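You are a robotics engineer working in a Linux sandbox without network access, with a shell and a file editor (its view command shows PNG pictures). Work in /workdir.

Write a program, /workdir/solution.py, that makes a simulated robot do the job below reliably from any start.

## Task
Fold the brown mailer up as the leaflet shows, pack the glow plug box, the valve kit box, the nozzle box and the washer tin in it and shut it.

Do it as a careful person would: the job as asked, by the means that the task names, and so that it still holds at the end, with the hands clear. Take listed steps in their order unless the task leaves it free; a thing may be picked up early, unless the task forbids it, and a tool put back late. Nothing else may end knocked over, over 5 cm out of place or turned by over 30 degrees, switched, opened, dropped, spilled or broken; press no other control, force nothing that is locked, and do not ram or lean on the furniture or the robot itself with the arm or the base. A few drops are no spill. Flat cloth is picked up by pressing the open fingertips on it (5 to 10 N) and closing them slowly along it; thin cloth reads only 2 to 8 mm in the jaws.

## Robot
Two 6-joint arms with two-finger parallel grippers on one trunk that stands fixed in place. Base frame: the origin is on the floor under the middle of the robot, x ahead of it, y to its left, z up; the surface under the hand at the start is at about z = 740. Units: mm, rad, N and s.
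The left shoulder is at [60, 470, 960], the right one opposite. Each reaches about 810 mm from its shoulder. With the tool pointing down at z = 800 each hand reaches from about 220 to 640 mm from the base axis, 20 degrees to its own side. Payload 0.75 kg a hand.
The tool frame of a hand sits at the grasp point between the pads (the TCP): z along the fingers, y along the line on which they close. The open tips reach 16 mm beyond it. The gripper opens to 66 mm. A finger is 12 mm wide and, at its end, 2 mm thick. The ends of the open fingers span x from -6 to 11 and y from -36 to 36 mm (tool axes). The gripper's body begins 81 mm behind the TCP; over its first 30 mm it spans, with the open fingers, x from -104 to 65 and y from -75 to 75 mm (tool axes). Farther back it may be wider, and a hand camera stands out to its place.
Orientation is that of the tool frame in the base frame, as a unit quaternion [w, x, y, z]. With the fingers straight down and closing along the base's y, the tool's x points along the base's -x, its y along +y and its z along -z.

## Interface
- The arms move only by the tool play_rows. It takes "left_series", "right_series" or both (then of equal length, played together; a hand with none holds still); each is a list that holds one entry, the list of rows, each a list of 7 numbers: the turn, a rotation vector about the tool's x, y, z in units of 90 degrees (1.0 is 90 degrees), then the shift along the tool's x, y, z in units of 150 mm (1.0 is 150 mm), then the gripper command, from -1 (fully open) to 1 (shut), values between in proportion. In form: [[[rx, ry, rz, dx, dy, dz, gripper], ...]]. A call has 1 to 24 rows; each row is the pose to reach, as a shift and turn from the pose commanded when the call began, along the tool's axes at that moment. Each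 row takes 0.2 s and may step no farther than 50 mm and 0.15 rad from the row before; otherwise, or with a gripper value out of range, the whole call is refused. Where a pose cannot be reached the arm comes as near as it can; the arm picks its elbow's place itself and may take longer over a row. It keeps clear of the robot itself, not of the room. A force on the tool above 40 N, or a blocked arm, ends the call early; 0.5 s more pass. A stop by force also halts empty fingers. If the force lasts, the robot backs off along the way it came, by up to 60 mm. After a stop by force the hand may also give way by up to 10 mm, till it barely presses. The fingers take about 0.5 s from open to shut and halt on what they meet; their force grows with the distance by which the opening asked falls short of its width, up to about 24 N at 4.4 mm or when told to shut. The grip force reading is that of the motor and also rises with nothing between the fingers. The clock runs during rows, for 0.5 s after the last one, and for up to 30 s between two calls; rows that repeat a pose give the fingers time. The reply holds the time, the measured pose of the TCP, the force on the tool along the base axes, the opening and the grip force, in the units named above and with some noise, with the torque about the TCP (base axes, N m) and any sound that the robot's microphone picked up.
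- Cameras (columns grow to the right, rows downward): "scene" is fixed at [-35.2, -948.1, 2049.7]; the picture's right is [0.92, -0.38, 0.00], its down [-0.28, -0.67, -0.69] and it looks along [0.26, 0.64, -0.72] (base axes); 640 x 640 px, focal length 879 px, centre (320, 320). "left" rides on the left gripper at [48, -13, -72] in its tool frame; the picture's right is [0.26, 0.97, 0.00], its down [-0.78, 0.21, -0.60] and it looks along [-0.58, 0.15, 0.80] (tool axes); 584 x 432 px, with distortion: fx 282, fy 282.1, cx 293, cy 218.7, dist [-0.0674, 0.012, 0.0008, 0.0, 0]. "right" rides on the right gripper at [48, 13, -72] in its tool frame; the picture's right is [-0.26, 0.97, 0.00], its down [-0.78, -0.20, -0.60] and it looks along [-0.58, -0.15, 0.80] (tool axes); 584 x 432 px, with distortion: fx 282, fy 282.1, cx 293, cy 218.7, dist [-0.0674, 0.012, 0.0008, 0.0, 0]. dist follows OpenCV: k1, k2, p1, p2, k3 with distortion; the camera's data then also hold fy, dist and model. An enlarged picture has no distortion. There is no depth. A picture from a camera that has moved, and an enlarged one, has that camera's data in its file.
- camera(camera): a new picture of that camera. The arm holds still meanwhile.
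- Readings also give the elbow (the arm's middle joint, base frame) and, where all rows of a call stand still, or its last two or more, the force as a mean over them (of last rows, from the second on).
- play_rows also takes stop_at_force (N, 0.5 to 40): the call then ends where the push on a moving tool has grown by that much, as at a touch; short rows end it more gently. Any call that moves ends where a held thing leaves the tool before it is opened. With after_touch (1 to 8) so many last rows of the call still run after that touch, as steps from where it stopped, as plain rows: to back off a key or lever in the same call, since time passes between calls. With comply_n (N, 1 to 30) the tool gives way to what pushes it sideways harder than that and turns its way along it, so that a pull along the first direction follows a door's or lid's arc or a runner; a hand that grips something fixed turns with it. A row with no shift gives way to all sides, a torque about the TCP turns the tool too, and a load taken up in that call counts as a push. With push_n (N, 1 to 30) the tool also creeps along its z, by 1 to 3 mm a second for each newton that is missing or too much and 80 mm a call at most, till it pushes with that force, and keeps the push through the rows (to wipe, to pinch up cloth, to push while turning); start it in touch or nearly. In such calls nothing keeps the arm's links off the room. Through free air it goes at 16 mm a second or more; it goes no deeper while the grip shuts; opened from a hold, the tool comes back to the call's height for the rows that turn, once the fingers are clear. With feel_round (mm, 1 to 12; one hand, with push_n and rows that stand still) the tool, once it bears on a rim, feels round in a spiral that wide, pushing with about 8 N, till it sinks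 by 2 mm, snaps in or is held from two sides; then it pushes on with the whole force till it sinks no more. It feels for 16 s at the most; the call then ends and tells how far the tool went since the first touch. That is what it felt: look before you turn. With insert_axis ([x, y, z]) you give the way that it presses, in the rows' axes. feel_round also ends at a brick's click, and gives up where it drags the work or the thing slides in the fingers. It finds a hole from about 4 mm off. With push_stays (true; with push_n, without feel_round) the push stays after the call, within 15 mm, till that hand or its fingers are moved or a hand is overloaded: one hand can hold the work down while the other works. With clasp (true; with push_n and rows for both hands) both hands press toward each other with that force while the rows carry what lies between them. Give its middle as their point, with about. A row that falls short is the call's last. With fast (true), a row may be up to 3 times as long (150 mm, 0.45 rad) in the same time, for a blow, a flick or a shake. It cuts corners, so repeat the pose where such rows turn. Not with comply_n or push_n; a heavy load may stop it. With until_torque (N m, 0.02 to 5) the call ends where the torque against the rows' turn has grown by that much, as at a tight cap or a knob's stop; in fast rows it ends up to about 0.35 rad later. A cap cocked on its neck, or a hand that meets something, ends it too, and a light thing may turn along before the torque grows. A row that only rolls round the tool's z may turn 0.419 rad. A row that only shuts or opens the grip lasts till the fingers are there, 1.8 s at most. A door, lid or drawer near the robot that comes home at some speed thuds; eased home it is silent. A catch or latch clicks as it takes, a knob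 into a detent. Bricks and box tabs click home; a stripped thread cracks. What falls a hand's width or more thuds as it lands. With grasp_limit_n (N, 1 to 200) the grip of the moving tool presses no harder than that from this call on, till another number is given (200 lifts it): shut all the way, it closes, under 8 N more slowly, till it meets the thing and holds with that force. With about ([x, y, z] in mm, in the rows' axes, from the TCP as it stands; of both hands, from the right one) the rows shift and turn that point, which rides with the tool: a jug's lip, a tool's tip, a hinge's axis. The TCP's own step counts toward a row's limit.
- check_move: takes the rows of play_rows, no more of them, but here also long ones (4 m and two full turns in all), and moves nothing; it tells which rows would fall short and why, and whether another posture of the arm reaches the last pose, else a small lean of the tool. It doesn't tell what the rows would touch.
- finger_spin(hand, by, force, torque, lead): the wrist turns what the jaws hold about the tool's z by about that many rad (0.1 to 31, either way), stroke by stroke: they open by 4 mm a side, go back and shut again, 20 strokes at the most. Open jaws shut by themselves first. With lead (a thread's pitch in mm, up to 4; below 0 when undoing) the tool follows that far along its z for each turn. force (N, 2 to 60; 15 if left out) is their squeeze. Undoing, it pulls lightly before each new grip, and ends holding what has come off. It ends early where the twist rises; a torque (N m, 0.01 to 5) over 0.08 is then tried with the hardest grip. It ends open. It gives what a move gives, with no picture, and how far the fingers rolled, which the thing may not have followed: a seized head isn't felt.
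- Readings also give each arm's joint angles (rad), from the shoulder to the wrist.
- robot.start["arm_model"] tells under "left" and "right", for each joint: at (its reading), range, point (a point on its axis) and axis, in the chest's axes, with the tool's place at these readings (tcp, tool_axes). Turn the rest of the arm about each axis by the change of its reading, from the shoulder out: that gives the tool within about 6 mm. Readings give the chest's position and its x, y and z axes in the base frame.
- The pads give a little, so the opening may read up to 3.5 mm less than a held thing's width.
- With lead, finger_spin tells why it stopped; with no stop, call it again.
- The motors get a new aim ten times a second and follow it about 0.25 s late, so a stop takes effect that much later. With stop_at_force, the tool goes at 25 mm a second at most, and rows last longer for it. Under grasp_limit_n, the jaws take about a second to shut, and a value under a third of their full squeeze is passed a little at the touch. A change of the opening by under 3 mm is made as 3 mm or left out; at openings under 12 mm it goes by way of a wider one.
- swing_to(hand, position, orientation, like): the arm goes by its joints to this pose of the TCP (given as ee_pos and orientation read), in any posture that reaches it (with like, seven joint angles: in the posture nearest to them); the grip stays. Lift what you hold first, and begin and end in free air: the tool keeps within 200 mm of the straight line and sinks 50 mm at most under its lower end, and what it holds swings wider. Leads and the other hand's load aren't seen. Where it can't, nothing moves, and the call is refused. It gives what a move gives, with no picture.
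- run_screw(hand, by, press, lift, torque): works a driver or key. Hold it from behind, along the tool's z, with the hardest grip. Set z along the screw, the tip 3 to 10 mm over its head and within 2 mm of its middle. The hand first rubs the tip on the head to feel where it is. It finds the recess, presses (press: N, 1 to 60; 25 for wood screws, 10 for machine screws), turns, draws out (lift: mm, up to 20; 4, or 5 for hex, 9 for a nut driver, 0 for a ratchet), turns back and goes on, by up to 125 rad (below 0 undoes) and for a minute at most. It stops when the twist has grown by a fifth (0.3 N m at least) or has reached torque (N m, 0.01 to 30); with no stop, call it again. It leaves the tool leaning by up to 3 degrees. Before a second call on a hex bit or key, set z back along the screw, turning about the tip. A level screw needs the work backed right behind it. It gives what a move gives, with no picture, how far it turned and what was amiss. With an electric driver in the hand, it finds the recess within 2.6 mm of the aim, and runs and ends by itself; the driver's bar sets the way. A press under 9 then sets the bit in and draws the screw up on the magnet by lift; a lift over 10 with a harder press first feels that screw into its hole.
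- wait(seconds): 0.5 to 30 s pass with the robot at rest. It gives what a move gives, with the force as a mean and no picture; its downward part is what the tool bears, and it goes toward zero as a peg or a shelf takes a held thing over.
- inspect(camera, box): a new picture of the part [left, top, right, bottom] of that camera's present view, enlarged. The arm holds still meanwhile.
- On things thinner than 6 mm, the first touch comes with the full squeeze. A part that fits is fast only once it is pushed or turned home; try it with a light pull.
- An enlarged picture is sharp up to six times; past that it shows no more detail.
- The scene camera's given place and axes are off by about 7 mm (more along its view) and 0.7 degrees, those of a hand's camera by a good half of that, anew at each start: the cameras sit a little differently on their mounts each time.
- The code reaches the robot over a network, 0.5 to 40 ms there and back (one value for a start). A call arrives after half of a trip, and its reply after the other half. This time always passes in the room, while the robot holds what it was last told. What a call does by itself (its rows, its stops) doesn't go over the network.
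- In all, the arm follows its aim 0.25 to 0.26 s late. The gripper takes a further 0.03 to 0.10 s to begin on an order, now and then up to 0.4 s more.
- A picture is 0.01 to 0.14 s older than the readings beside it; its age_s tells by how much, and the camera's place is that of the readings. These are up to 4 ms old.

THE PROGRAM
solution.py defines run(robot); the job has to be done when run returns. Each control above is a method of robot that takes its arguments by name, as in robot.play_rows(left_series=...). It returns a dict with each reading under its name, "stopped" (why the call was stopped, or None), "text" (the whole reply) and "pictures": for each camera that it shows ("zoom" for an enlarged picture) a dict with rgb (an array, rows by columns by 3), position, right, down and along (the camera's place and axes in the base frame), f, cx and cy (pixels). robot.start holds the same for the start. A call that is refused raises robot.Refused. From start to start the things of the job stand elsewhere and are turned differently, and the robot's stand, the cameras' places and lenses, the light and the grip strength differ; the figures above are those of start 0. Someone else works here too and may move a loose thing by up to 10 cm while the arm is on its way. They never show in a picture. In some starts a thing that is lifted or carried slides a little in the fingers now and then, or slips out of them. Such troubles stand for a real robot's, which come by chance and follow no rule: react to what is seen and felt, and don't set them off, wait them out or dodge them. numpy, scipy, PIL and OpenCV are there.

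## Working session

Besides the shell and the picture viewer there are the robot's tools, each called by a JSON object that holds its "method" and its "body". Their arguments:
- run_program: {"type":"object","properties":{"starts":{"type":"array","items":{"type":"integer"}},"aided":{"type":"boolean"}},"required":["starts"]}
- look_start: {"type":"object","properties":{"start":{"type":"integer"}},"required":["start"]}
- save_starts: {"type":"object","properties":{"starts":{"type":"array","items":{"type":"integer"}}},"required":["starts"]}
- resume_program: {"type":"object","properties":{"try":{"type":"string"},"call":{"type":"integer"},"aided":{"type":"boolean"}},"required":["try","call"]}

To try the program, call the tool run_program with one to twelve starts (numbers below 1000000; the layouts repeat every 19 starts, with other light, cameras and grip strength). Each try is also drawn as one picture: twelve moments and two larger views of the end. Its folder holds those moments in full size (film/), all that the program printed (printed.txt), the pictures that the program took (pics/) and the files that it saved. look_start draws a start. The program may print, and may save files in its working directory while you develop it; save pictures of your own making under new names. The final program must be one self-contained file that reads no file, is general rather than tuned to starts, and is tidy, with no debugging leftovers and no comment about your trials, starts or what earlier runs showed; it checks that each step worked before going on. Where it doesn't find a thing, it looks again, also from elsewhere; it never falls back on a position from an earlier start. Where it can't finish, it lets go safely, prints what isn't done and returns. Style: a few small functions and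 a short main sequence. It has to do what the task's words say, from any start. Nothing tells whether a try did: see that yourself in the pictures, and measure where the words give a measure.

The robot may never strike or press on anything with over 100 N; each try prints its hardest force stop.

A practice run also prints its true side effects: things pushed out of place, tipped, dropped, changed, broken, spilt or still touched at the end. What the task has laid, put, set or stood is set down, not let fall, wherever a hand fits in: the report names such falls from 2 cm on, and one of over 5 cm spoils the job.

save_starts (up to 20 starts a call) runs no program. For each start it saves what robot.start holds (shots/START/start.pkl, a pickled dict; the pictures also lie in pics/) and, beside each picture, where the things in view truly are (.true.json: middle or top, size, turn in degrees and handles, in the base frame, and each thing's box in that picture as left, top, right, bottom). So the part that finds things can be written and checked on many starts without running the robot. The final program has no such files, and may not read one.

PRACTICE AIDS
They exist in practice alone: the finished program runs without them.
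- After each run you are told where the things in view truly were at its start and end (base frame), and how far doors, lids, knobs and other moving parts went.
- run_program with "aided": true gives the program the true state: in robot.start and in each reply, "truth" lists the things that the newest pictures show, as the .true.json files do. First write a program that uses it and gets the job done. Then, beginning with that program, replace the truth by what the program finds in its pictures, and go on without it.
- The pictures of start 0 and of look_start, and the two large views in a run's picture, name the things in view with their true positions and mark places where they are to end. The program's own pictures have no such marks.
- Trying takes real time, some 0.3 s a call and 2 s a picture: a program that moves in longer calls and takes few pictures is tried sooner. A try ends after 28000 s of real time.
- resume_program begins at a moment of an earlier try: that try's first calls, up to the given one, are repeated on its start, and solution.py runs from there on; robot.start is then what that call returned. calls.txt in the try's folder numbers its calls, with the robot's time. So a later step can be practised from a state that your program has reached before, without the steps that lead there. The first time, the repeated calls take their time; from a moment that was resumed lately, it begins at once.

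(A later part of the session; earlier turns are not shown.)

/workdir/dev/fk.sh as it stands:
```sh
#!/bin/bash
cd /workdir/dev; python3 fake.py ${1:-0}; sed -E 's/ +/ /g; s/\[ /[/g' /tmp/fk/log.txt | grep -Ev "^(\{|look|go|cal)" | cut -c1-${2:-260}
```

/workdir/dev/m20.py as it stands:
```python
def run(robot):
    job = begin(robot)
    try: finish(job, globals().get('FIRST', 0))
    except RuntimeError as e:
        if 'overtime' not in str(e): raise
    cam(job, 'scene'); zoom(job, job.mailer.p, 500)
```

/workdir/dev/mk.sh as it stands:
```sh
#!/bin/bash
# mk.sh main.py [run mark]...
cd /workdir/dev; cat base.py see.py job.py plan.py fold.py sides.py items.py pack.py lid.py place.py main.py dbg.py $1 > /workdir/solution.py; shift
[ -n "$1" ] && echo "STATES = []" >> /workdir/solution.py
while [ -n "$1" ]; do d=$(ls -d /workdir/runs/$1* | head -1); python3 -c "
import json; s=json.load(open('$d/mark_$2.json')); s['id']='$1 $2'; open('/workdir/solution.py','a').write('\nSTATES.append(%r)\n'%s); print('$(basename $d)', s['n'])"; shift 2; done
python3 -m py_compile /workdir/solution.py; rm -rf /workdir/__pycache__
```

```bash
cd /workdir/dev; (./mk.sh m20.py; ./fk.sh 0 > /tmp/fk0.txt 2>&1) > /dev/null 2>&1 & cat plan.py fold.py
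```

```text
def dots(outline, step=8):
    """Points spread over a panel and along its outline."""
    grid = product(*[np.arange(a + step / 2, b, step) for a, b in zip(outline.min(0), outline.max(0))])
    rim = [p for a, b in zip(outline, np.roll(outline, -1, 0)) for p in np.linspace(a, b, int(np.linalg.norm(b - a) / step) + 1, endpoint=False)]
    return np.array([(*p, 1.5) for p in rim + [p for p in grid if cv2.pointPolygonTest(outline.astype("f4"), p, True) > 3]])


DOTS = [dots(panel[3]) for panel in PANELS.values()]
BLOCKS = np.array([[(-22, 17), (-75, 75), (-115, -88)], [(17, 61), (-25, 25), (-108, -87)],
                   [(-40, 25), (-30, 30), (-265, -113)], [(-115, -40), (-24, 24), (-153, -112)]], "f4")
BODY = np.array([p for block in BLOCKS for p in product(*[np.linspace(a, b, int((b - a) / 60) + 2) for a, b in block])])
HANDS = np.array([hand(lean, toward, spin) for lean in (0, 14, 28, 40, 50, 62, 75) for toward in range(0, 360 if lean else 1, 20 if lean > 20 else 45)
                  for spin in range(0, 360, 15)])
UPRIGHT = [(lean / 60, lean, toward) for lean in (0, 12, 24) for toward in range(0, 360, 30)]


def jaws(gap):
    """The corners of the fingers."""
    return np.array([(x, s * (y + gap / 2), z) for z, xs, ys in ((0, (-5, 5), (0, 2.4)), (-62, (-28, 20), (5, 27))) for x in xs for y in ys for s in (1, -1)])


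def placed(points, p, R):
    return np.asarray(p)[..., None, :] + points @ np.swapaxes(R, -1, -2)


def cloud(mailer, names):
    """Points on those parts of the named panels that stand above the table."""
    P = np.vstack([D @ R.T + t for name, D, R, t in zip(NAMES, DOTS, *mailer.frames()) if name in names] + [UP * 9999])
    return P[P[:, 2] > TABLE + 8]


def seen_from(p, R, P):
    """The x, y and z of points in the tool's axes, for one pose or for many."""
    return [R[..., k].astype("f4") @ P.T.astype("f4") - (R[..., k] * p).sum(-1, keepdims=True).astype("f4") for k in range(3)]


def off_body(p, R, P):
    """How near the points come to the hand's body."""
    x, y, z = seen_from(p, R, P)
    return np.min([np.maximum(np.maximum(abs(x - m[0]) - h[0], abs(y - m[1]) - h[1]), abs(z - m[2]) - h[2]).min(-1)
                   for m, h in zip(BLOCKS.mean(2), np.ptp(BLOCKS, axis=2) / 2)], 0)


def off_fingers(p, R, gap, P):
    """How near the points come to the fingers."""
    far = np.linalg.norm(P - np.reshape(p, (-1, 3)).mean(0), axis=1) - np.ptp(np.reshape(p, (-1, 3)), axis=0).max()
    x, y, z = seen_from(p, R, P[far <= max(110, far.min())])
    f = (z / -62).clip(0, 1)
    return np.maximum(np.maximum(abs(x + 4 * f) - 5 - 19 * f, abs(abs(y) - gap / 2 - 1.2 - 14.8 * f) - 1.2 - 9.8 * f), abs(z + 44) - 44).min(-1)


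def crowding(job, arm, p, R, gap, mailer, touched=(), berth=5, shared=True):
    """A cost for each pose that grows as the hand nears the room's things, the other hand and panels it is not to touch."""
    other, wide = job.right if arm is job.left else job.left, min(3.2 * berth, max(15, berth))
    rival = placed(np.vstack([BODY, jaws(other.opening)]), *other.pose) + 9999 * (not shared)
    body = placed(BODY, p, R)
    clear = [(np.minimum(job.bench.headroom(body), off_stand(body - arm.offset)).min(-1) - 4) / 18,
             job.bench.headroom(placed(jaws(gap), p, R)).min(-1) / berth + 1.2 * (berth < 6),
             np.minimum(off_body(p, R, rival), off_fingers(p, R, gap, rival)) / 25 - 0.5,
             off_body(p, R, cloud(mailer, NAMES)[::2]) / wide - 0.15,
             off_fingers(p, R, gap, cloud(mailer, set(NAMES) - set(touched))) / berth - 0.3]
    CLEAR[:] = clear
    return 4 * (1 - np.min(clear, 0).clip(-1, 1)) ** 2


def strain(q, room):
    """A cost that grows as the arm nears the limits of its joints or a straight wrist."""
    bend = q[..., 4]
    return np.max([0.2 * (bend < 0), 1 - room / 0.5, 1 - abs(bend) / 0.7, 99 * ((room < 0.08) | (abs(bend) < 0.2))], 0)


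def choose(job, arm, build, options, touched=()):
    """The option that suits the arm best, with the joint angles it begins at. Each option begins with its own cost."""
    best = (6, None, None)
    for (own, *option), bend in product(sorted(options), (1, -1)):
        if own >= best[0]:
            break
        ways, mailers = build(*option)
        solved = [arm.solve(p, R, np.full(6, bend)) for p, R, *_ in ways]
        cost = own + max(strain(*s) for s in solved) + 9 * (np.abs(np.diff([q for q, _ in solved], axis=0)) > 1.3).any()
        if cost < best[0] and (cost := cost + max(crowding(job, arm, *w[:3], m, touched) for w, m in zip(ways, mailers))) < best[0]:
            best = (cost, option, solved[0][0])
    log('choose', round(best[0], 2), best[1])
    if best[0] > 4: explain(job, arm, build, ([best[1]] if best[1] else []) + [o[1:] for o in sorted(options)[:2]], touched)
    if best[1] is None:
        raise Failed(f"the {arm.name} hand has no way to get there")
    job.costs.append(best[0])
    return best[1:]


def thread(job, arm, stages, touched=()):
    """Picks one of HANDS for each stage (positions, own costs, opening, mailer), so that the arm passes easily through them all."""
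    total, before, picks = np.zeros(1), None, []
    for p, own, gap, mailer in stages:
        q, room = map(np.concatenate, zip(*[arm.solve(p, HANDS, np.full(6, bend)) for bend in (1, -1)]))
        cost = np.tile(own, 2) + strain(q, room)
        index = np.flatnonzero(cost < cost.min() + 6)
        q, cost, index = q[index], cost[index], index % len(HANDS)
        once, again = np.unique(index, return_inverse=True)
        cost += crowding(job, arm, p[once], HANDS[once], gap, mailer, touched)[again]
        step = np.zeros((len(q), 1)) if before is None else cdist(q, before, "sqeuclidean") + 9 * (np.outer(q[:, 4], before[:, 4]) < 0)
        step = total + 1.5 * step + 4 * step ** 2
        picks.append((index, step.argmin(1), q, cost))
        total, before = cost + step.min(1), q
    k, chosen = total.argmin(), []
    for index, back, q, cost in picks[::-1]:
        chosen.insert(0, (HANDS[index[k]], q[k], cost[k]))
        k = back[k]
    log('thread', round(total.min(), 2), [(round(float(c[2]), 1), *leaning(job, c[0])) for c in chosen])
    return total.min() / len(stages), [c[0] for c in chosen], chosen[0][1]


def go(job, arm, q, laden=False):
    """Takes the hand to joint angles above the work, by the lowest clear way."""
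    def leg(a, b, step):
        n = int(max(np.abs(b - a)[:5] @ vec(500, 500, 400, 200, 240), np.abs(b - a).sum() * 200) / step) + 1
        return [a + (b - a) * k / n for k in range(1, n + 1)]

    def path(lift, step):
        a, b = np.clip([arm.aim - lift, q - lift], *(arm.limits + (0.08, -0.08)).T + arm.zero)
        return leg(arm.aim, a, step / 2) + leg(a, b, step) + leg(b, q, step / 2)

    def crowded(lift):
        p, R = map(np.array, zip(*[arm.chain(a)[:2] for a in path(lift, 40)]))
        return crowding(job, arm, p, R, 66, job.mailer, (), 25 + 10 * laden).sum() + lift[1] * (1 + 9 * laden)

    if not job.real:
        return job.swing(arm, q)
    mark(job, str(job.robot.n), True)
    lift = min((vec(0, a, -a * b, 0, 0, 0) for a, b in ((0, 0), (0.12, 0), (0.25, 0), (0.4, 0), (0.3, 0.5), (0.55, 0.5))), key=crowded)
    log('go', lift[1:3], round(crowded(lift), 1), len(path(lift, 70)))
    rows = [(a, arm.gap if k < 2 or laden else 66, np.zeros(3)) for k, a in enumerate(path(lift, 70 - 30 * laden) + [q] * 2)]
    job.play(arm, rows, fast=True)


def loose(job):
    angles = job.mailer.angles
    return [name for name in NAMES if angles["back" if name == "lid" else name] > 3 and name not in job.locked]


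def refit(job, view, mailer, names=()):
    m, _ = fit(view, mailer.levelled(), dict.fromkeys([*names, *loose(job)], 6), (20, 12, 7, 4, 3, 2), (5, 5, 2, 0.008, 0.008, 0.02))
    index, matched = view.matched
    weight = 1 + 3 * np.isin(RIM_PANEL[index], [NAMES.index(name) for name in names]) * visible(view, m, index)[1] if len(index) else index
    quality = weight @ matched / max(weight.sum(), 30)
    for name in names:
        telling = ((RIM[index] - PANELS[name][1]) @ PANELS[name][2]) ** 2 * (RIM_PANEL[index] == NAMES.index(name))
        m.doubts[name] = max(m.doubts[name], 4 * (telling @ matched < 0.3 * telling.sum()))
    log('look', round(quality, 2), view.matched[1].sum(), job.mailer.R.T @ (m.p - job.mailer.p), round(m.bearing - job.mailer.bearing, 1))
    overlay(view, m, '%03d' % job.robot.n)
    return m, quality


def look(job, arm):
    """Sets the mailer's place right by what the hand sees from where it is. Tells whether the mailer may still be there."""
    view = job.picture(arm)
    mailer, quality = refit(job, view, job.mailer)
    if quality > 0.45:
        job.mailer = mailer
    return quality > 0.25 or len(view.matched[0]) < 60 or FAKE(job)


def arrive(job, arm, q, laden=False):
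    if job.held:
        hold(job, job.held)
    go(job, arm, q, laden)
    if job.real and not look(job, arm):
        raise Failed("the mailer is not where it was")


def vantage(job, arm, names, tried):
    """Takes the hand to a new place from which its camera sees the mailer well, and the named panels best."""
    def worth(k):
        view.p, view.R = arm.eye(q[k])
        seen, clear = visible(view, job.mailer, among)
        uv = view.project(P)
        n = (view.project(P + cross(out, normal)) - uv)[:, ::-1] * (1, -1)
        J = ((view.project(nudged) - uv) * n).sum(2) * seen * (0.3 + clear) / (np.linalg.norm(n, axis=1) + 1e-6)
        doubt = np.diag(np.linalg.inv(J @ J.T / 16 + np.eye(len(J))))[:3 + len(names)]
        return -np.log(doubt + 0.015).sum() - cost[k]

    view, among = View(job.robot.start["pictures"][arm.name], arm.eye(arm.q)), slice(None, None, 3)
    view.hide_fingers(*arm.pose, 66)
    (P, out, normal), angles = (a[among] for a in job.mailer.rim(view.p)), job.mailer.angles
    nudged = np.array([job.mailer.bent({name: angles.get(name, 0) + 4}).rim(view.p)[0][among] for name in dict.fromkeys(["dx", "dy", "turn", *names, *loose(job)])])
    target = np.mean([P.mean(0)] + [job.mailer.frame(name)[0] for name in names], 0)
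    p = job.station(arm, target, HANDS, 320)
    q, room = arm.solve(p, HANDS, arm.aim)
    cost = strain(q, room) + np.linalg.norm(q - arm.aim, axis=1) / 6 + crowding(job, arm, p, HANDS, 66, job.mailer, (), 30)
    cost += 3 * (0.8 + HANDS[:, 2] @ arm.mount[1][:, 2]).clip(0)
    cost += sum((2 - np.linalg.norm(p + HANDS @ arm.mount[0] - eye, axis=1) / 90).clip(0, 1) * 3 for eye in tried)
    usable = np.flatnonzero(cost < cost.min() + 1)
    go(job, arm, q[max(usable[::len(usable) // 60 + 1], key=worth)])


def study(job, views, names):
    """The mailer as the last of some pictures shows it, and how well it fits; the named creases may be far from what was thought."""
    best = refit(job, views[-1], job.mailer, names)
    for enough, doubts in ((0.75, {"dx": 40, "dy": 40, "turn": 12, **dict.fromkeys(names, 35 / max(1, len(names)) ** 0.3)}), (0.55, {"dx": 70, "dy": 70, "turn": 45})):
        if best[1] < enough:
            best = max(best, refit(job, views[-1], overlap(views, job.mailer.levelled(), doubts), names), key=lambda found: found[1])
    return best


def survey(job, *names):
    """Finds the mailer's place anew from good viewpoints, and measures the named creases."""
    if not job.real:
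        return
    views, unclear = [], names
    for k in range(5):
        vantage(job, job.arm, unclear, [view.p for view in views])
        views.append(job.picture(job.arm))
        mailer, quality = study(job, views[-2:], unclear)
        for name in unclear: log('gauge', name, round(mailer.angles[name]), round(mailer.doubts[name], 1), T(job, name)[name])
        if quality > 0.6 - 0.04 * k:
            job.mailer, unclear = mailer, [name for name in unclear if mailer.doubts[name] > 2 + 1.4 * k]
            if not unclear:
                return
    raise Failed("the mailer could not be made out")


def lever(job, name, spots):
    """With one fingertip pressed down behind the crease and the other at the panel's edge, the hand rolls and raises the panel."""
    def pose(place, roll, up=0, press=0, shut=False):
        (spot, spin, skew, pitch), (p, R) = place, job.mailer.bent({name: 0}).frame(name)
        axes, gap = Ry(-roll) @ Rz(skew) @ Rx(pitch) @ Rz(spin) @ DOWN, span + back * (1 if shut else 1.6)
        tip = vec(fix - back, spot, 1.5 + up + abs(pitch) / 12) + gap / 2 * np.sign(axes[0, 1]) * axes[:, 1] * (1, -1, 1)
        return p + R @ tip, R @ axes, span - roll / 10 + start * (-0.12 if stiff else 0.1) if shut else gap, -press * UP

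    def build(most, *place):
        return ([pose(place, 0, 60)] + [pose(place, roll) for roll in (-2, most / 2, most)],
                [job.mailer.bent({name: start + most * k / 2}) for k in (0, 0, 1, 2)])

    def miss():
        (p, R), (crease, axes) = arm.pose, job.mailer.bent({name: 0}).frame(name)
        return (p - crease) @ axes[:, 0] - abs(R[:, 1] @ axes[:, 0]) * arm.opening / 2 + back

    arm, start, fix, stiff = job.arm, job.mailer.angles[name], 0, name == "front"
    span = width(name) * np.cos(np.radians(start)) + start / 40
    back = min(8, (66 - span) / 1.6)
    unbacked = {spot: 3 * (job.bench.support(placed(vec(70, spot, 0), *job.mailer.bent({name: 0}).frame(name)))[0] < 15) for spot in spots}
    options = [((less + abs(skew) + abs(pitch) / 2) / 10 + unbacked[spot], 50 - less - start / 3 * (not stiff), spot, spin, skew, pitch)
               for less, spot, spin, skew, pitch in product((0, 6, 12), spots, (90, -90), (0, -10, 10), (0, -8, 8, -16, 16))]
    (most, *place), like = choose(job, arm, build, options, [name])
    arrive(job, arm, arm.solve(*pose(place, -2, 25 + start)[:2], like)[0])
    for k in range(3):
        job.move(arm, pose(place, 3, 10))
        job.move(arm, pose(place, 3), pose(place, 3, 0, 12), step=4, rest=1); log('landed', round(miss(), 1), arm.force)
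        if abs(miss()) < 2.2 or k == 2:
            break
        fix -= 0.45 * miss()
    press = 26
    job.move(arm, pose(place, -1.2, 0, press - 3), pose(place, -2.4, 0, press), step=4); dbg(job, 'set')
    job.move(arm, pose(place, -2.2, 0, press, True), step=2, rest=1, grasp_limit_n=10); dbg(job, 'shut'); log('edge', arm.opening, round(miss(), 1), arm.force)
    for rolls in np.split(np.linspace(0, most, 14), (2, 5, 8, 11)):
        job.move(arm, *[pose(place, roll, 0, press, True) for roll in rolls], step=10); dbg(job, 'roll')
        press = np.clip(press + 25 + 5 * stiff - np.linalg.norm(arm.force), 15, 26 + 8 * stiff)
    log('rolled', arm.opening, round(press), arm.force)
    job.move(arm, pose(place, most - 5, 0, 12, True), pose(place, most - 10, 0, 6), pose(place, most / 2, 0, 4), step=10); dbg(job, 'peak')
    job.move(arm, pose(place, most / 4), pose(place, 0, 8), pose(place, 0, 62), grasp_limit_n=200)
    return min(start + 18, 36)


def bear(job, arm, spot, gap, force, stances, touched=(), ahead=()):
    """Presses both fingertips on a spot of the mailer, clear of the states that lie ahead. Stances are (cost, lean, its bearing)."""
    def pose(lean, toward, spin, up=0, press=0):
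        return job.mailer.at(*spot) + (up + 5 * np.sin(np.radians(lean))) * UP, job.mailer.R @ hand(lean, toward, toward + spin), gap, -press * UP

    def build(*stance):
        return [pose(*stance, up) for up in (70, 0, *[0] * len(ahead))], [job.mailer.bent(state) for state in ({}, {}, *ahead)]

    def overhang(*stance):
        return max(0, 205 + arm.offset[0] - placed(BODY, *pose(*stance)[:2])[:, 0].min())

    options = [(cost + overhang(*stance, spin) / 25, *stance, spin) for cost, *stance in stances for spin in (0, 180)]
    stance, like = choose(job, arm, build, options, touched)
    arrive(job, arm, like)
    job.move(arm, pose(*stance, 55), pose(*stance, 6), step=20)
    job.move(arm, pose(*stance), pose(*stance, 0, force), step=4, rest=2)


def let_go(job, arm):
    p, R = arm.chain(arm.aim)[:2]
    job.move(arm, (p, R, None, np.zeros(3)), (p + 3 * UP,), (p + 10 * UP,), (p + 90 * UP,))


def withdraw(job, arm, distance):
    """Draws the hand back along its fingers, or as nearly so as the arm can."""
    p, R = arm.chain(arm.aim)[:2]
    for way in (-R[:, 2], (UP - R[:, 2]) / 1.7, UP):
        with suppress(Failed):
            return job.move(arm, (p - 15 * R[:, 2],), (p + distance * way,))


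def steps(course, size):
    """Crease angles along a course, which gives a list of angles for each crease, at most size degrees apart."""
    keys = np.array(list(course.values()), float).T
    rows = [keys[:1]] + [np.linspace(a, b, int(np.abs(b - a).max() / size) + 2)[1:] for a, b in zip(keys, keys[1:])]
    return [dict(zip(course, row)) for row in np.vstack(rows)]


def twist(job, name, grips, course, touched=()):
    """Grips a panel by its faces and takes the creases along a course. Grips are (cost, u, v, slant in the panel's plane)."""
    def pose(angles, u, v, slant, flip, gap=0, out=0):
        p, R = first.bent(angles).frame(name)
        axes = R @ Rz(slant) @ Ry(-90) @ Rz(90 * flip)
        return p + R @ vec(u, v, 0) - out * axes[:, 2], axes, gap

    def astride(out, u, v, *rest):
        R, (p, axes) = pose(states[0], u, v, *rest)[1], first.frame(name)
        spread = (width(name) - u) * axes[:, 0] @ R[:, 1]
        p, gap = p + axes @ vec(u, v, 0) + R @ vec(0, spread / 2, out * (u - width(name) - 25)), abs(spread) + 26
        return p + max(0, TABLE + 1 - placed(jaws(gap), p, R)[:, 2].min()) * UP, R, gap

    def build(*grip):
        return [astride(1.3, *grip), astride(0, *grip)] + [pose(s, *grip) for s in states], [first.bent(s) for s in [{}, {}] + states]

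    arm, first, states = job.arm, job.mailer, steps(course, 28)
    grip, like = choose(job, arm, build, [(*g, flip) for g in grips for flip in (1, -1)], [name, *touched])
    arrive(job, arm, like)
    first = job.mailer
    job.move(arm, astride(1, *grip), astride(0, *grip), step=12)
    job.move(arm, pose(states[0], *grip, 16), step=5, rest=1)
    job.move(arm, pose(states[0], *grip), rest=3, grasp_limit_n=200); log('gripped', arm.opening)
    fine = steps({k: v[:-1] for k, v in course.items()}, 6)
    for k in range(0, len(fine), 8):
        if arm.opening < 0.8:
            raise Failed(f"the {name} panel is not in the grip")
        job.move(arm, *[pose(s, *grip) for s in fine[k:k + 8]], step=10)
        job.mailer = first.bent(fine[k:k + 4][-1])
    job.move(arm, (), rest=5)
    job.move(arm, *[pose(s, *grip) for s in steps({k: v[-2:] for k, v in course.items()}, 9)], pose(states[-1], *grip, 30), rest=2)
    job.mailer = first.bent(states[-1])
    withdraw(job, arm, 100 - grip[0])


def against(mailer, name, u, v, R):
    """Where the shut fingers touch a panel's outer face u from its crease, or else its far edge, and how steeply they meet that edge."""
    (p, axes), far = mailer.frame(name), width(name)
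    x, y, z = np.moveaxis(axes.T @ R, -1, 0)
    ahead = cross(vec(0, 1, 0), z) / (np.hypot(z[..., :1], z[..., 2:]) + 1e-6)
    half = lambda way, k: abs((x * way).sum(-1, keepdims=True)) * (5 + 0.3 * k) + abs((y * way).sum(-1, keepdims=True)) * (2.4 + 0.4 * k)
    tip, flank = (half(ahead, k) * ahead - k * z for k in (0, far - u))
    steep = np.arctan2((flank - tip)[..., 2:], (flank - tip)[..., :1]).clip(0)
    local = np.where(steep > 0, vec(far, 0, 0) - flank * (1, 0, 1), (u - tip) * (1, 0, 0) - half(UP, 0) * UP)
    return p + (local + vec(0, v, -1.5)) @ axes.T, steep[..., 0]


def sweep(job, name, spots, course, release, touched=(), dwell=3):
    """Pushes a panel's outer face along a course with the shut fingers, and eases it back to the share release of the way.

    Spots are (cost, u, v); like the creases' angles, u and v may be lists of values along the way."""
    def state(f, spot):
        now = lambda values: np.interp(f, np.linspace(0, 1, np.size(values)), np.ravel(values))
        return job.mailer.bent({k: now(v) for k, v in course.items()}), name, *map(now, spot)

    def stage(m, *spot, out=0):
        p, steep = against(m, *spot, HANDS)
        lifting = (1.4 - np.radians(m.angles[name]) - steep).clip(0) * (name == "front")
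        rubbing = (0.5 - off_fingers(p, HANDS, 0, cloud(m, [name, *touched]))).clip(0)
        return p - out * HANDS[..., 2], steep + 8 * (steep - 1.25).clip(0) + 8 * lifting + rubbing / 2, min(out, 66), m

    def route(own, *spot):
        cost, hands, like = thread(job, arm, [stage(*state(0, spot), out=70)] + [stage(*state(f, spot)) for f in keys], [name, *touched])
        return own + cost, spot, Slerp(keys, Rotation.from_matrix(hands[1:])), like

    def pose(f, off=0, out=0):
        R, (m, *rest) = hands(f).as_matrix(), state(f, spot)
        return against(m, *rest, R)[0] - off * m.frame(name)[1][:, 2] * (1, 1, 0) - out * R[:, 2], R, 0, -m.angles.get("press", 0) * UP

    arm, span = job.arm, sum(np.abs(np.diff(v)).sum() for v in course.values())
    keys, fine = (np.linspace(0, 1, int(span / size) + 2) for size in (16, 6))
    cost, spot, hands, like = min((route(*s) for s in spots), key=lambda r: r[0])
    job.costs.append(cost)
    if cost > 4:
        raise Failed(f"the {arm.name} hand has no way to fold the {name}")
    arrive(job, arm, like)
    job.move(arm, (None, None, 0), (), (), pose(0, 4, 20), pose(0, 4), step=14)
    for part in np.array_split(fine, PARTS[0]):
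        job.move(arm, *map(pose, part), step=15); dbg(job, 'sweep')
        if 'parts' in DEBUG: show(job, ''); cam(job)
    job.wait(dwell); dbg(job, 'peak')
    job.move(arm, *map(pose, fine[fine > release][::-2]), pose(release, 4), step=20)
    withdraw(job, arm, 70)


def roll_over(job, side):
    """One finger bends the inner wall over the ears while the other backs the outer wall, till the two walls are pinched together."""
    def state(row):
        return job.mailer.bent(dict(zip(names, row)))

    def pose(row, v, pitch, flip, out=0):
        (p, R), (foot, wall) = state(row).frame(names[2]), state(row).frame(names[0])
        axes = job.mailer.R @ Rz(90 if side == "L" else -90) @ Ry(row[4]) @ Rx(pitch)
        across = axes[:, 0]
        tip = p + R @ vec(row[3], v, -1.5 + 2.4 * min(0, R[:, 2] @ across))
        gap = min(66, ((tip - foot) @ wall[:, 2] + 1.5) / max(0.01, -wall[:, 2] @ across) + row[5])
        return tip + across * gap / 2 + out * axes[:, 2], axes @ Rz(90 * flip) @ DOWN, gap

    def build(*option):
        return [pose(course[0], *option, 50)] + [pose(row, *option) for row in course], [job.mailer, *map(state, course)]

    arm, names = job.arm, [part + side for part in ("outer", "top", "inner")]
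    outer, top, inner = (job.mailer.angles[name] for name in names)
    course = np.array([(outer - 6, top, inner, 36, 50, 12), (outer + 5, 62, 40, 36, 50, 9), (outer + 15, 62, 40, 36, 42, 0), (89, 62, 40, 38, 22, 0),
                       (90, 80, 52, 38, 4, 0), (90, 88, 62, 36, -4, 0), (90, 82, 84, 32, -4, 0)])
    option, like = choose(job, arm, build, [(abs(v) / 60 + abs(pitch) / 40, v, pitch, flip) for v, pitch, flip in
                                            product(range(-30, 31, 15), range(-30, 31, 6), (1, -1))], names + ["front ear" + side, "back ear" + side])
    arrive(job, arm, like)
    job.move(arm, pose(course[0], *option), step=15)
    fine = np.vstack([np.linspace(a, b, 5)[1:] for a, b in zip(course, course[1:])])
    for part in np.array_split(fine, PARTS[0]):
        job.move(arm, *[pose(row, *option) for row in part], step=10)
        if 'parts' in DEBUG: show(job, '')
    job.heard = ""
    for first in (6, 10, 3, 8, 12):
        clicked, rolls = "click" in job.heard, ((first, 18, 0), (first, 0, 0), (0, 0, 22), (-8, 0, 24), (-15, 0, 24))
        job.move(arm, (None, None, 18, 0 * UP), *[(*pose((90, 80, 100, 33, roll, 0), *option)[:2], gap, -force * UP) for roll, gap, force in rolls], step=6, rest=1); tab(job, 'stroke')
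        if clicked:
            break
    job.move(arm, (None, None, 0, 0 * UP))
    job.move(arm, (None, None, 40), rest=2); tab(job, 'free')
    job.move(arm, (*pose(course[-1], *option, 80)[:2], 66))
```

```bash
cd /workdir/dev; cat sides.py place.py main.py m20.py
```

```text
def until(job, name, least, action, *arguments):
    """Repeats an action, which tells the angle it should leave, till the camera shows a crease bent far enough."""
    for k in range(5):
        if job.mailer.angles[name] >= least - 1.5 * k:
            return
        job.mailer.angles[name] = action(job, name, *arguments)
        survey(job, name, *["lid"] * (name == "flap"))
    raise Failed(f"the {name} panel does not stay folded")


def hold(job, side):
    """The right hand keeps the mailer from sliding, by a side that is finished or still flat. If it is there already, its press is checked."""
    arm, s, finished = job.right, 1 if side == "L" else -1, "outer" + side in job.locked
    spot, force = ((-14, 82 * s, 61), 23) if finished else ((0, 187 * s, 3), 31)
    if job.held != side or np.linalg.norm(arm.pose[0] - job.mailer.at(*spot)) > 30:
        stand_back(job)
        as_seen_by_left = job.mailer
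        if finished:
            bear(job, arm, spot, 48, 20, [(abs(lean - 62) / 15 + abs(skew) / 15, lean, 90 * s + skew) for lean in (62, 55, 48) for skew in (0, -8, 8)], job.locked)
        else:
            stances = [(abs(lean - 42) / 50 + abs(skew) / 100, lean, 90 * s + skew) for lean in (52, 42, 30, 15) for skew in range(-45, 46, 15)]
            bear(job, arm, spot, 66, 25, stances, ahead=[{"back": angle} for angle in (80, 105, 130)])
        job.held, job.mailer = side, as_seen_by_left
    with suppress(Failed):
        for _ in range(3 * job.real):
            if (lack := force - np.linalg.norm(arm.force)) > 3:
                job.move(arm, (None, None, None, arm.load - lack * UP), rest=2); log('hold', round(lack), arm.load[2].round(), arm.force, job.mailer.R.T @ (arm.pose[0] - job.mailer.at(*spot)))


def heave(job, name):
    """Raises the back wall, and the lid with it, by its ear."""
    if job.mailer.angles[name] < 8:
        until(job, "back earL", 29, lever, (7,))
    hold(job, "R")
    grips, ways = [(abs(slant + 37) / 30, 18, -3, slant) for slant in range(-55, -19, 6)], []
    for peak, first, middle, last, end in ((95, 60, 40, 15, 15), (95, 60, 50, 30, 15), (95, 48, 36, 15, 15), (87, 68, 58, 44, 17), (95, 60, 50, 30, 25), (87, 68, 58, 44, 30)):
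        ear = first, (2 * first + middle) / 3, middle, (middle + last) / 2, last, end
        way = "back earL", grips, {name: (job.mailer.angles[name], 25, 50, 70, peak, 46), "back earL": ear}, [name, "wingL"]
        ways.append((rehearse(job, job.mailer, twist, *way), way))
        if ways[-1][0] < 2:
            break
    twist(job, *min(ways, key=lambda w: w[0])[1])
    return 45


def fold_wall(job, name):
    start = job.mailer.angles[name]
    if name == "back":
        sweep(job, "lid", [(v / 100 - 0.2, (32, 27, 16, -10), (v, 20)) for v in (20, 70)], {name: (start - 11, 160 + 4 * (start > 70))}, 0.15, ["wingL", "back", "flap"], 25)
    else:
        sweep(job, name, [((68 - v) / 70, (44, 44, 37, 37, 40), v) for v in (68, 45)], {name: (start * 0.9, 156 + 4 * (start > 70))}, 0.25 * (start < 70), dwell=12)
    return 84


def lift_ear(job):
    """Raises the ear by which the blank is moved and its back wall lifted, if it lies handy."""
    if rehearse(job, job.mailer, lever, "back earL", (7,)) < 2:
        until(job, "back earL", 31, lever, (7,))


def lift_front(job):
    until(job, "front", 30, lever, (-40, 40))


def raise_front(job):
    hold(job, "R")
    until(job, "front", 82, fold_wall)


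def lift_back(job):
    until(job, "back", 38, heave)


def raise_back(job):
    until(job, "innerL", 24, lever, (0, -4, 4))
    hold(job, "R")
    until(job, "back", 83, fold_wall)


def fold_ear(job, name, v):
    sweep(job, name, [(0, (41, 38), v)], {name: (job.mailer.angles[name] - 14, 160)}, 0.5 * (job.mailer.angles[name] < 20))
    return 88


def fold_side(job, side):
    s, names, ears = 1 if side == "L" else -1, [part + side for part in ("outer", "top", "inner")], ["back ear" + side, "front ear" + side]
    course = lambda *rows: dict(zip(names, zip(*rows)))
    grips = lambda u, best: [(abs(slant - best) / 50 + abs(v - best) / 100, u, s * v, s * slant) for slant in range(-16, 41, 8) for v in (8, 20, 32)]
    hold(job, "R" if side == "L" else "L")
    if job.mailer.angles[names[0]] < 25:
        until(job, names[2], 21 if job.locked else 16, lever, (0, -4, 4))
        for ear, v in zip(ears, (16, -16)):
            until(job, ear, 80, fold_ear, s * v)
        twist(job, names[2], grips(37, 8), course((2, 6, 62), (45, 6, 50), (92, 3, 28), (46, 2, 36)))
    if job.mailer.angles[names[1]] < 25:
        twist(job, names[2], grips(-11, 32), course((62, 0, 3), (42, 60, 0), (34, 94, 0), (64, 58, 0), (48, 48, 10)), names + ears + ["front", "back"])
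        job.mailer.angles.update(zip(names, (45, 44, 21)))
    if not job.locked:
        sweep(job, "front", [(0, 44, 50), (0, 44, -40)], {"front": (68, 100)}, 0, ears, 1)
        sweep(job, "flap", [(0, 20, 20)], {"back": (70, 98)}, 0.2, ["lid"], 1)
        job.mailer.angles.update(front=84, back=84)
    roll_over(job, side)
    if "click" not in job.heard:
        job.mailer.angles.update(zip(names, (55, 48, 52)))
        raise Failed("the side wall's tabs did not click home")
    job.locked += names + ears + ["front", "back"] * bool(job.locked)
    job.mailer.angles.update(dict.fromkeys(job.locked, 90))


def footprint(mailer):
    """Points on the outline of the mailer's low parts, in its own axes."""
    P = Mailer(np.zeros(3), np.eye(3), mailer.angles).rim(1e5 * UP)[0][::2]
    return P[P[:, 2] < 45]


def passage(mailer, target, angle):
    """The course that turns the mailer by an angle about the middle of its footprint while it takes it to a place."""
    P, f = footprint(mailer), np.linspace(0, 1, 3 + int(abs(angle) / 20))
    middle = (P.min(0) + P.max(0)) / 2 @ mailer.R.T
    swung = np.array([middle - Rz(a) @ middle for a in f * angle])
    dx, dy, _ = (swung + np.outer(f, target.p - mailer.p - swung[-1])).T
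    return {"dx": dx, "dy": dy, "turn": f * angle}


def handles(mailer):
    """The raised panels by which the mailer can be moved."""
    return ["front"] if mailer.angles["front"] > 60 else [name for name in ("back earL", "front") if mailer.angles[name] > 23]


def tow(job, course, name):
    """Slides the mailer along a course by a raised panel."""
    angle, (u, spots) = job.mailer.angles[name], (34, (0, -30, 30)) if name == "front" else (26, (5,))
    grips = [(abs(slant) / 40 + abs(v) / 80, u, v, slant) for slant in (0, -15, 15, -30, 30) for v in spots]
    course = {key: (0, *values, values[-1]) for key, values in course.items()}
    twist(job, name, grips, {**course, name: [max(angle, 56)] * len(course["turn"])})
    job.mailer.angles[name] = angle
    survey(job, *[name] * bool(angle < 70))


def drag(job, course):
    """Slides the flat blank straight to the end of a course by a press on it."""
    way = vec(course["dx"][-1], course["dy"][-1], 0)
    bear(job, job.arm, (40, 0, 3), 66, 13, UPRIGHT)
    job.move(job.arm, (job.arm.chain(job.arm.aim)[0] + way,), step=10, rest=1)
    job.mailer.p = job.mailer.p + way
    let_go(job, job.arm)
    survey(job)


def shift(job, course):
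    names = handles(job.mailer)
    if len(names) > 1:
        names.sort(key=lambda name: rehearse(job, job.mailer, tow, course, name))
    tow(job, course, names[0]) if names else drag(job, course)


def rehearse(job, mailer, action, *arguments):
    """How hard the hardest move of an action would be with the mailer in some place."""
    rehearsal = Rehearsal(job, mailer); QUIET.append(1)
    try:
        action(rehearsal, *arguments)
        return max(rehearsal.costs)
    except Failed as why:
        WHY[:] = [why, len(rehearsal.costs)]
        return np.inf
    finally: QUIET.pop(); SCAN[:] = np.round(rehearsal.costs[1:], 1)


def places(job, facings, ahead, held):
    """Free places for the mailer, likeliest first: near one of the facings, about that far ahead, and with the spot held (y) in the right hand's reach."""
    mailer, bench, found = job.mailer.levelled(), job.bench, []
    p = np.array(list(product(range(324, 517, 12), range(-24, 397, 6), [TABLE])))
    (x, y, _), outline = p.T, footprint(mailer)
    for bearing in mailer.bearing + np.arange(0, 360, 5 if handles(mailer) else 360):
        P = placed(outline, p, Rz(bearing))
        clear = np.minimum(bench.aside(P), bench.support(P) + 0.25 * np.linalg.norm(outline, axis=1)).min(1)
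        askew = np.min([abs((bearing - facing + 180) % 360 - 180) for facing in facings], 0)
        stretch = np.linalg.norm((p + held * Rz(bearing)[:, 1] - job.right.points[1])[:, :2], axis=1)
        elbow_room = bench.aside(p - 265 * np.sign(held) * Rz(bearing)[:, 1] + 45 * UP)
        cost = (askew / 12 + ((x - ahead) / 45) ** 2 + ((y - 180) / 110) ** 2 + (stretch - 640).clip(0) ** 2 / 900 * bool(held)
                + (30 - clear).clip(0) ** 2 / 250 + (20 - elbow_room).clip(0) / 15)
        found += [(c, *at, bearing) for c, at in zip(cost[clear > 0], p[clear > 0])]
    found = np.array(found).reshape(-1, 5)
    while len(found):
        best = found[found[:, 0].argmin()]
        yield Mailer(best[1:4], Rz(best[4]), mailer.angles)
        found = found[np.linalg.norm((found - best)[:, 1:] * (1, 1, 1, 4), axis=1) > 36]


def arrange(job, stage, wish):
    """Moves the mailer, if need be, to where a rehearsal shows that the hands can do a stage with ease. Tells whether it did."""
    def clear(course):
        return min(job.bench.aside(placed(outline, m.p, m.R)).min() for m in map(mailer.bent, steps(course, 8)))

    def hardship(m):
        return rehearse(job, m, *stage) + max(0, 372 - m.p[0]) / 20

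    mailer = job.mailer.levelled()
    outline, best = footprint(mailer), (hardship(mailer) - 0.5, None); log('here', mailer.p, round(mailer.bearing), best[0], np.array(SCAN), WHY)
    if best[0] < 1.9:
        return False
    stand_back(job)
    for k, target in zip(range(60), places(job, *wish)):
        if best[0] < 1.5 + k / 4:
            break
        angle = round(target.bearing - mailer.bearing + 180) % 360 - 180
        for course in [passage(mailer, target, a) for a in (angle, angle - np.copysign(360, angle)) if abs(a) < 250]:
            cost = max(min(0, clear({"turn": (0, 0)})) - clear(course), 0) / 4; log('way', target.p, round(target.bearing), round(course["turn"][-1]), round(cost, 1))
            if cost < 4 and (cost := max(cost, rehearse(job, mailer, shift, course))) < best[0]:
                best = min(best, (max(cost, hardship(target)), course), key=lambda b: b[0]); log('there', round(cost, 1), best[0], np.array(SCAN), WHY)
                if cost < 1.5:
                    break
    if np.isinf(best[0]):
        raise Failed("there is no place where the hands can do it")
    if best[1]:
        shift(job, best[1])
        job.mailer = job.mailer.levelled()
    return bool(best[1])


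def stand_back(job):
    """Lets go of whatever the hands hold or press, and parks them."""
    job.held = None
    for arm in job.arms:
        with suppress(Failed):
            if arm.taken_from:
                put_back(job, arm)
            elif arm.load.any() and arm.gap > 19:
                let_go(job, arm)
            elif off_fingers(*arm.pose, arm.opening, job.mailer.rim(1e5 * UP)[0]) < 25:
                job.move(arm, (None, None, min(arm.opening + 24, 66)), rest=2)
                withdraw(job, arm, 90)
        park(job, arm)


TRIES = 4
STAGES = (("find the mailer", (get_ready,), None),
          ("lift an ear", (lift_ear,), None),
          ("lift the front wall", (lift_front,), ((10,), 410, -185)),
          ("fold up the front wall", (raise_front,), ((10,), 410, -185)),
          ("lift the back wall", (lift_back,), ((12,), 400, -185)),
          ("fold up the back wall", (raise_back,), ((12,), 400, -185)),
          ("fold the left side", (fold_side, "L"), ((-18,), 425, -185)),
          ("fold the left wing", (wing, "L"), ((-8,), 400, -185)),
          ("fold the right side", (fold_side, "R"), ((172,), 390, 82)),
          ("fold the right wing", (wing, "R"), ((172,), 385, 82)),
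          ("find the things", (find_things,), None),
          ("pack the things", (pack,), ((15, 195), 380, 0)),
          ("shut the lid", (shut,), ((15, 200), 400, 0)))


def attempt(job, stage, wish):
    """Does a stage. After a mishap it looks at the mailer anew and goes on from what it sees."""
    for k in range(TRIES):
        try:
            if k and job.bench:
                stand_back(job)
                survey(job, *loose(job))
            if wish and arrange(job, stage, wish):
                arrange(job, stage, wish)
            return stage[0](job, *stage[1:])
        except (Failed, job.robot.Refused) as why:
            log('FAILED', why)
            if k == TRIES - 1:
                raise


def finish(job, first=0, last=99):
    for k, (task, stage, wish) in list(enumerate(STAGES))[first:last]:
        try:
            job.robot.limit = job.robot.clock + LIMITS[k]
            attempt(job, stage, wish); mark(job, 's%d' % k)
        except (Failed, job.robot.Refused) as why:
            print(f"Not done: {', '.join(task for task, *_ in STAGES[k:])}. The reason: {why}.")
            break
    if job.bench:
        stand_back(job)
def run(robot):
    job = begin(robot)
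    try: finish(job, globals().get('FIRST', 0))
    except RuntimeError as e:
        if 'overtime' not in str(e): raise
    cam(job, 'scene'); zoom(job, job.mailer.p, 500)
```

```bash
cd /workdir/dev; cat dbg.py; cat lv.py; cat /tmp/fk0.txt | tail -5
```

```text
import json, base64, zlib, pickle
np.set_printoptions(precision=1, suppress=True, linewidth=200)
QUIET = []; WHY = []
def log(*a):
    if QUIET and 'loud' not in DEBUG: return
    with open('log.txt', 'a') as f: print(*a, file=f)
ABBR = lambda n: ''.join(w[0] for w in n.replace('brown mailer ', '').split()).upper()
JOBS = [None]
LIMITS = [200, 200, 260, 300, 360, 450, 600, 330, 650, 330, 150, 900, 400]
class Spy:
    clock, limit = 0, 1e9
    def __init__(s, robot, n): s.robot, s.n, s.start, s.Refused, s.T, s.scene, s.line = robot, n, robot.start, robot.Refused, {}, None, ''
    def __getattr__(s, name):
        def call(**k):
            try: r = getattr(s.robot, name)(**k)
            except s.Refused as e:
                log('  REFUSED', name, e); raise
            s.n += 1; s.last = r; s.clock = r.get('clock') or s.clock
            if s.clock > s.limit: s.limit = 1e9; log('OVERTIME', s.clock); raise RuntimeError('overtime')
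            if 'scene' in r.get('pictures', {}): s.scene = r['pictures']['scene']
            extra = [l for l in r['text'].split('\n') if l and not l.startswith(('left_', 'right_', 'chest', 'clock', 'left joints', 'right joints', 'stops so'))]
            if (extra or r['stopped']) and name not in ('camera', 'inspect'): log('  TXT', s.n, r.get('clock'), extra, r['stopped'])
            if r.get('truth'):
                T = {t['name']: t for t in r['truth']}; s.T.update(T); b = T.get('brown mailer')
                line = ' '.join('%s=%.0f' % (ABBR(n), t['now']) for n, t in sorted(T.items()) if 'now' in t and abs(t['now']) > .5) + ' ' + str(b and (*b['centre'], b['yaw']+90, b['tilt']))
                new = {ABBR(n): t['now'] for n, t in s.T.items() if 'now' in t}; old = s.line or {}
                if b: new.update(x=b['centre'][0], y=b['centre'][1], z=b['centre'][2], yaw=b['yaw']+90, tilt=b['tilt'])
                for k in ('nozzle box', 'valve kit box', 'glow plug box', 'washer tin'):
                    if k in T: new.update({k[:2]+'x': T[k]['centre'][0], k[:2]+'y': T[k]['centre'][1], k[:2]+'z': T[k]['centre'][2], k[:2]+'t': T[k]['tilt']})
                ch = {k: v for k, v in new.items() if abs(v - old.get(k, 0)) > (2.5 if v > 20 else 1.5)}
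                if ch: log('   #%d' % s.n, ' '.join('%s=%.0f' % kv for kv in ch.items()))
                s.line = {**old, **ch}
            return r
        return call
def cam(job, c=None): job.robot.camera(camera=c or job.arm.name)
def zoom(job, P, size):
    s = job.robot
    if s.scene is None: s.camera(camera='scene')
    c = s.scene; d = np.asarray(P, float)-c['position']; z = d@c['along']
    u, v = c['cx']+c['f']*(d@c['right'])/z, c['cy']+c['f']*(d@c['down'])/z; w = size/2*c['f']/z
    u = np.clip(u, w, 640-w); v = np.clip(v, w, 640-w)
    s.inspect(camera='scene', box=[int(u-w), int(v-w), int(u+w), int(v+w)])
def show(job, tag='', arm=None):
    if not job.real: return
    arm = arm or job.arm; m = job.mailer; p, R = arm.pose; pa, Ra = arm.chain(arm.aim)[:2]; r = arm.reply; h = R[:, 1]*arm.opening/2
    log(tag, r['clock'], 'tips', m.R.T@(p+h-m.at(0, 0)), m.R.T@(p-h-m.at(0, 0)), 'err', m.R.T@(p-pa), 'F', m.R.T@np.array(r.get(arm.name+'_mean force', r[arm.name+'_wrist_force'])), 'pred', m.R.T@predicted(arm), 'op', arm.opening, r[arm.name+'_finger_force'])
def overlay(view, m, tag):
    im = np.ascontiguousarray(view.picture['rgb'][..., ::-1]); im = (255*(im/255.)**.8).astype('u1')
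    idx, ok = view.matched
    for (u, v), o in zip(view.project(m.rim(view.p)[0][idx]), ok): cv2.circle(im, (int(u*16), int(v*16)), 14, (255, 255, 0) if o else (0, 0, 255), -1, cv2.LINE_AA, 4)
    cv2.imwrite('ov_%s.jpg' % tag, im)
def plain(o):
    if isinstance(o, Bench): return {'B': base64.b64encode(zlib.compress(pickle.dumps({k: np.round(v).astype('i2') if np.ndim(v) == 2 else v for k, v in vars(o).items()}))).decode()}
    if isinstance(o, Thing): return {'TH': plain(dict(name=o.name, p=o.p, bearing=o.bearing))}
    if isinstance(o, np.ndarray): return {'@': o.tolist()}
    if isinstance(o, tuple): return {'()': [plain(x) for x in o]}
    if isinstance(o, list): return [plain(x) for x in o]
    if isinstance(o, dict): return {k: plain(v) for k, v in o.items()}
    return o.item() if isinstance(o, np.generic) else o
def unplain(o):
    if isinstance(o, list): return [unplain(x) for x in o]
    if not isinstance(o, dict): return o
    if 'TH' in o:
        d = unplain(o['TH']); t = Thing(*[r for r in THINGS if r[0] == d['name']][0]); t.p, t.bearing = d['p'], d['bearing']; return t
    if 'B' in o:
        b = Bench.__new__(Bench); vars(b).update(pickle.loads(zlib.decompress(base64.b64decode(o['B'])))); return b
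    return np.array(o['@']) if '@' in o else tuple(unplain(x) for x in o['()']) if '()' in o else {k: unplain(v) for k, v in o.items()}
ARMKEYS = 'offset q0 limits points axes R0 p0 zero lean load cmd aim gap mount lens wrist links taken_from'.split()
def mark(job, name, quiet=False):
    st = dict(n=job.robot.n, clock=job.robot.clock, arms=[{k: getattr(a, k) for k in ARMKEYS} for a in job.arms], place=(job.mailer.p, job.mailer.R), angles=job.mailer.angles, arm=job.arm.name,
              more={k: v for k, v in vars(job).items() if k not in ('robot', 'left', 'right', 'arms', 'arm', 'mailer', 'heard', 'costs')})
    json.dump(plain(st), open('mark_%s.json' % name, 'w')); log('@%s' % name) if quiet else log('== mark', name, job.robot.n, job.robot.clock)
def begin(robot):
    st = unplain(globals().get('STATE'))
    if 'STATES' in globals(): st = min(unplain(STATES), key=lambda s: abs(s['clock'] - (robot.start.get('clock') or s['clock'])) + sum(np.abs(a['aim'] - a['zero'] - np.delete(robot.start[h + '_joint angles'], 2)).sum() for h, a in zip(('left', 'right'), s['arms']))); log('state', st['id']); globals()['ID'] = st['id']
    spy = Spy(robot, st['n'] if st else 0); spy.last = robot.start; spy.clock = robot.start.get('clock') or (st or {}).get('clock', 0)
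    if not st:
        JOBS[0] = Job(spy); return JOBS[0]
    job = JOBS[0] = Job.__new__(Job); job.robot, job.heard, job.arms, job.locked, job.costs, job.things, job.vacated, job.held = spy, '', [], [], [], [Thing(*r) for r in THINGS], [], None
    for name, d in zip(('left', 'right'), st['arms']):
        a = Arm.__new__(Arm); a.name, a.side = name, 1 if name == 'left' else -1; a.offset = np.zeros(3); a.taken_from = None; vars(a).update(d); a.taken_from = a.taken_from or ()
        if 'links' not in d:
            t, _, _, (_, s, e, _, w, _) = a.chain(np.zeros(6)); u = e-s; a.wrist, a.links = t-w, (np.linalg.norm(u), np.linalg.norm(w-e), np.arctan2(u[0], u[2]))
        a.read(robot.start); job.arms.append(a)
    spy.start = {**robot.start, 'pictures': {h: robot.start.get('pictures', {}).get(h) or spy.camera(camera=h)['pictures'][h] for h in ('left', 'right')}} if 'ake' not in str(type(robot)) else robot.start
    job.left, job.right = job.arms; job.arm = getattr(job, st['arm']); job.mailer = Mailer(*st['place'], st['angles']); vars(job).update(st['more'])
    return job
TRUE = {'front': 'front wall', 'back': 'back wall', 'lid': 'lid', 'flap': 'tuck flap'}
for s_, w_ in (('L', 'left'), ('R', 'right')):
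    TRUE.update({k+s_: w_+' '+v for k, v in {'front ear': 'front ear', 'back ear': 'back ear', 'wing': 'lid wing', 'outer': 'outer wall', 'top': 'wall top', 'inner': 'inner wall'}.items()})
def truth(job):
    for k, v in TRUE.items():
        t = job.robot.T.get('brown mailer '+v)
        if t: job.mailer.angles[k] = t['now']
DEBUG = []
def dbg(job, tag):
    if tag in DEBUG: show(job, tag)
    if tag+'!' in DEBUG: show(job, tag); cam(job)
PARTS = [1, 1]
QMIN = [0.7]
def T(job, *names): return {n: job.robot.T.get('brown mailer ' + TRUE[n], {}).get('now') for n in names}
FAKE = lambda job: 'ake' in str(type(job.robot.robot))
CLEAR = []
def why(job, arm, w, m, touched):
    c = crowding(job, arm, *w[:3], m, touched); names = ['room', 'floor', 'rival']
    names += [min(NAMES, key=lambda n: off_body(*w[:2], cloud(m, [n]))), min(set(NAMES) - set(touched), key=lambda n: off_fingers(*w[:3], cloud(m, [n]))) + '/f']
    return '%s=%.1f' % (names[np.argmin(CLEAR)], c) if c > .3 else ''
def explain(job, arm, build, options, touched):
    if QUIET and 'loud' not in DEBUG: return
    for o, bend in product(options, (1, -1)):
        ways, ms = build(*o); out = []
        for w, m in zip(ways, ms):
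            q, room = arm.solve(*w[:2], np.full(6, bend)); s = strain(q, room); jump = len(out) and np.abs(q - q_).max() > 1.3; q_ = q; out.append('JUMP' * int(jump) + ('%s' % q[2:] if s > .9 or 'q' in DEBUG else '') + why(job, arm, w, m, touched) * (bend > 0))
        log('  why', o, bend, '|'.join(out))
def draw_bench(job, path='bench.png'):
    b = job.bench; im = np.dstack([np.where(b.clear < 0, b.height * 2, 0), np.where(b.clear > 0, 80 + b.clear / 2, 0), 150 * (b.board > 0) + 100 * (b.support(np.indices(b.clear.shape).transpose(1, 2, 0) * 4 + b.corner) < 0)]).clip(0, 255).astype('u1')
    for i, j in ((job.mailer.rim(UP * 1e5)[0][:, :2] - b.corner) / 4).round().astype(int): im[i, j] = 255
    cv2.imwrite(path, im[::-1, ::-1])
def leaning(job, R):
    z = -job.mailer.R.T @ R[:, 2]; lean, toward = np.degrees(np.arccos(np.clip(z[2], -1, 1))), np.degrees(np.arctan2(z[1], z[0]))
    x = turn(Rz(toward) @ vec(0, -np.radians(lean), 0)) @ job.mailer.R.T @ R[:, 0]
    return int(round(lean)), int(round(toward)), int(round(np.degrees(np.arctan2(x[1], x[0]))))
SCAN = []
LAST = []
STROKES = [(6, -24, 22), (12, -32, 27)]
def tab(job, tag):
    if not job.real: return
    s = 'R' if job.locked else 'L'; o, t, i, f, b = [x or 0 for x in T(job, *[n + s for n in ('outer', 'top', 'inner', 'front ear', 'back ear')]).values()]
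    a = np.radians(np.cumsum([o, t, i])); L = vec(58, 7, 59)
    show(job, '%s %.1f %.1f %.1f tab %.1f %.1f ears %.0f %.0f' % (tag, o, t, i, 93 + L @ np.cos(a), 1.5 + L @ np.sin(a), f, b))
def predicted(arm):
    p, R, axes, points = arm.chain(arm.aim); J = np.hstack([cross(axes, p - points) / 1000, axes])
    tau = vec(4.6, 3 + 1.25 * 5, 7.6, 2, 2, 5) * 1e-3 * arm.lean / GIVE
    return -arm.load - np.linalg.solve(J, tau)[:3]
import glob,re,sys
for d in sorted(glob.glob('/workdir/runs/'+sys.argv[1]+'*')):
    L=open(d+'/log.txt').read().split('\n'); out=[]; n=0
    for i,l in enumerate(L):
        if l.startswith('landed'): n+=1
        if l.startswith('FAILED'): out.append('FAIL'); n=0
        if l.startswith('== mark'): out.append('[%s %d]'%(l.split()[2],float(l.split()[-1])))
        if l.startswith('edge'):
            g=next((x for x in L[i:] if x.startswith('gauge')),'g ? ? ? ?').split()
            out.append('%s*%d>%s'%(''.join(w[0] for w in g[1:-3])+g[-4][-1],n,g[-1].split('.')[0])); n=0
    print(d.split('start')[1],' '.join(out))
```

```bash
for i in $(seq 1 100); do if pgrep -f fake.py >/dev/null; then sleep 3; else break; fi; done; sleep 1; cut -c1-160 /tmp/fk0.txt | grep -Ev "^(way|there|  why|@)" | tail -50
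```

```text
here [389.4 174.6 740. ] 172 0.1551855753979673 [0. 0.7] [Failed('the right hand has no way to get there'), 1]
hold 22 -569.0 [0.3 -1. -0.1] [6. 6.9 -2.4]
hold 22 -591.0 [0.3 -1. -0.1] [6.1 7. -2.6]
hold 22 -613.0 [0.3 -1. -0.1] [6.2 7.1 -2.8]
choose 0.05 [33, -3, 45, 1]
hold 22 -635.0 [0.3 -1. -0.1] [6.2 7.1 -3. ]
hold 22 -657.0 [0.3 -1. -0.1] [6.3 7.2 -3.1]
hold 22 -679.0 [0.3 -1. -0.1] [6.4 7.3 -3.3]
gripped 2.5
choose 0.64 [15, 17, 1]
hold 22 -700.0 [0.3 -1. -0.1] [6.4 7.3 -3.5]
hold 22 -722.0 [0.3 -1. -0.1] [6.5 7.4 -3.6]
hold 22 -744.0 [0.3 -1. -0.1] [6.6 7.5 -3.8]
gauge wingR 98 0.8 None
== mark s9 548 1080.9000000000003
hover right 0.5
find
hover right 0.3
find
hover left 0.5
find
hover left 1.4
find
hover right 0.8
find
hover right 0.4
find
hover right 0.5
find
hover left 0.9
find
FAILED the glow plug box was not found
gauge lid -14 0.5 None
gauge wingL 101 4 None
gauge wingR 98 0.8 None
gauge wingL 101 0.7 None
hover right 0.5
find
hover right 0.3
find
hover left 0.5
find
hover left 1.1
find
hover right 0.8
find
hover right 0.4
find
hover right 0.5
OVERTIME 1231.7
```

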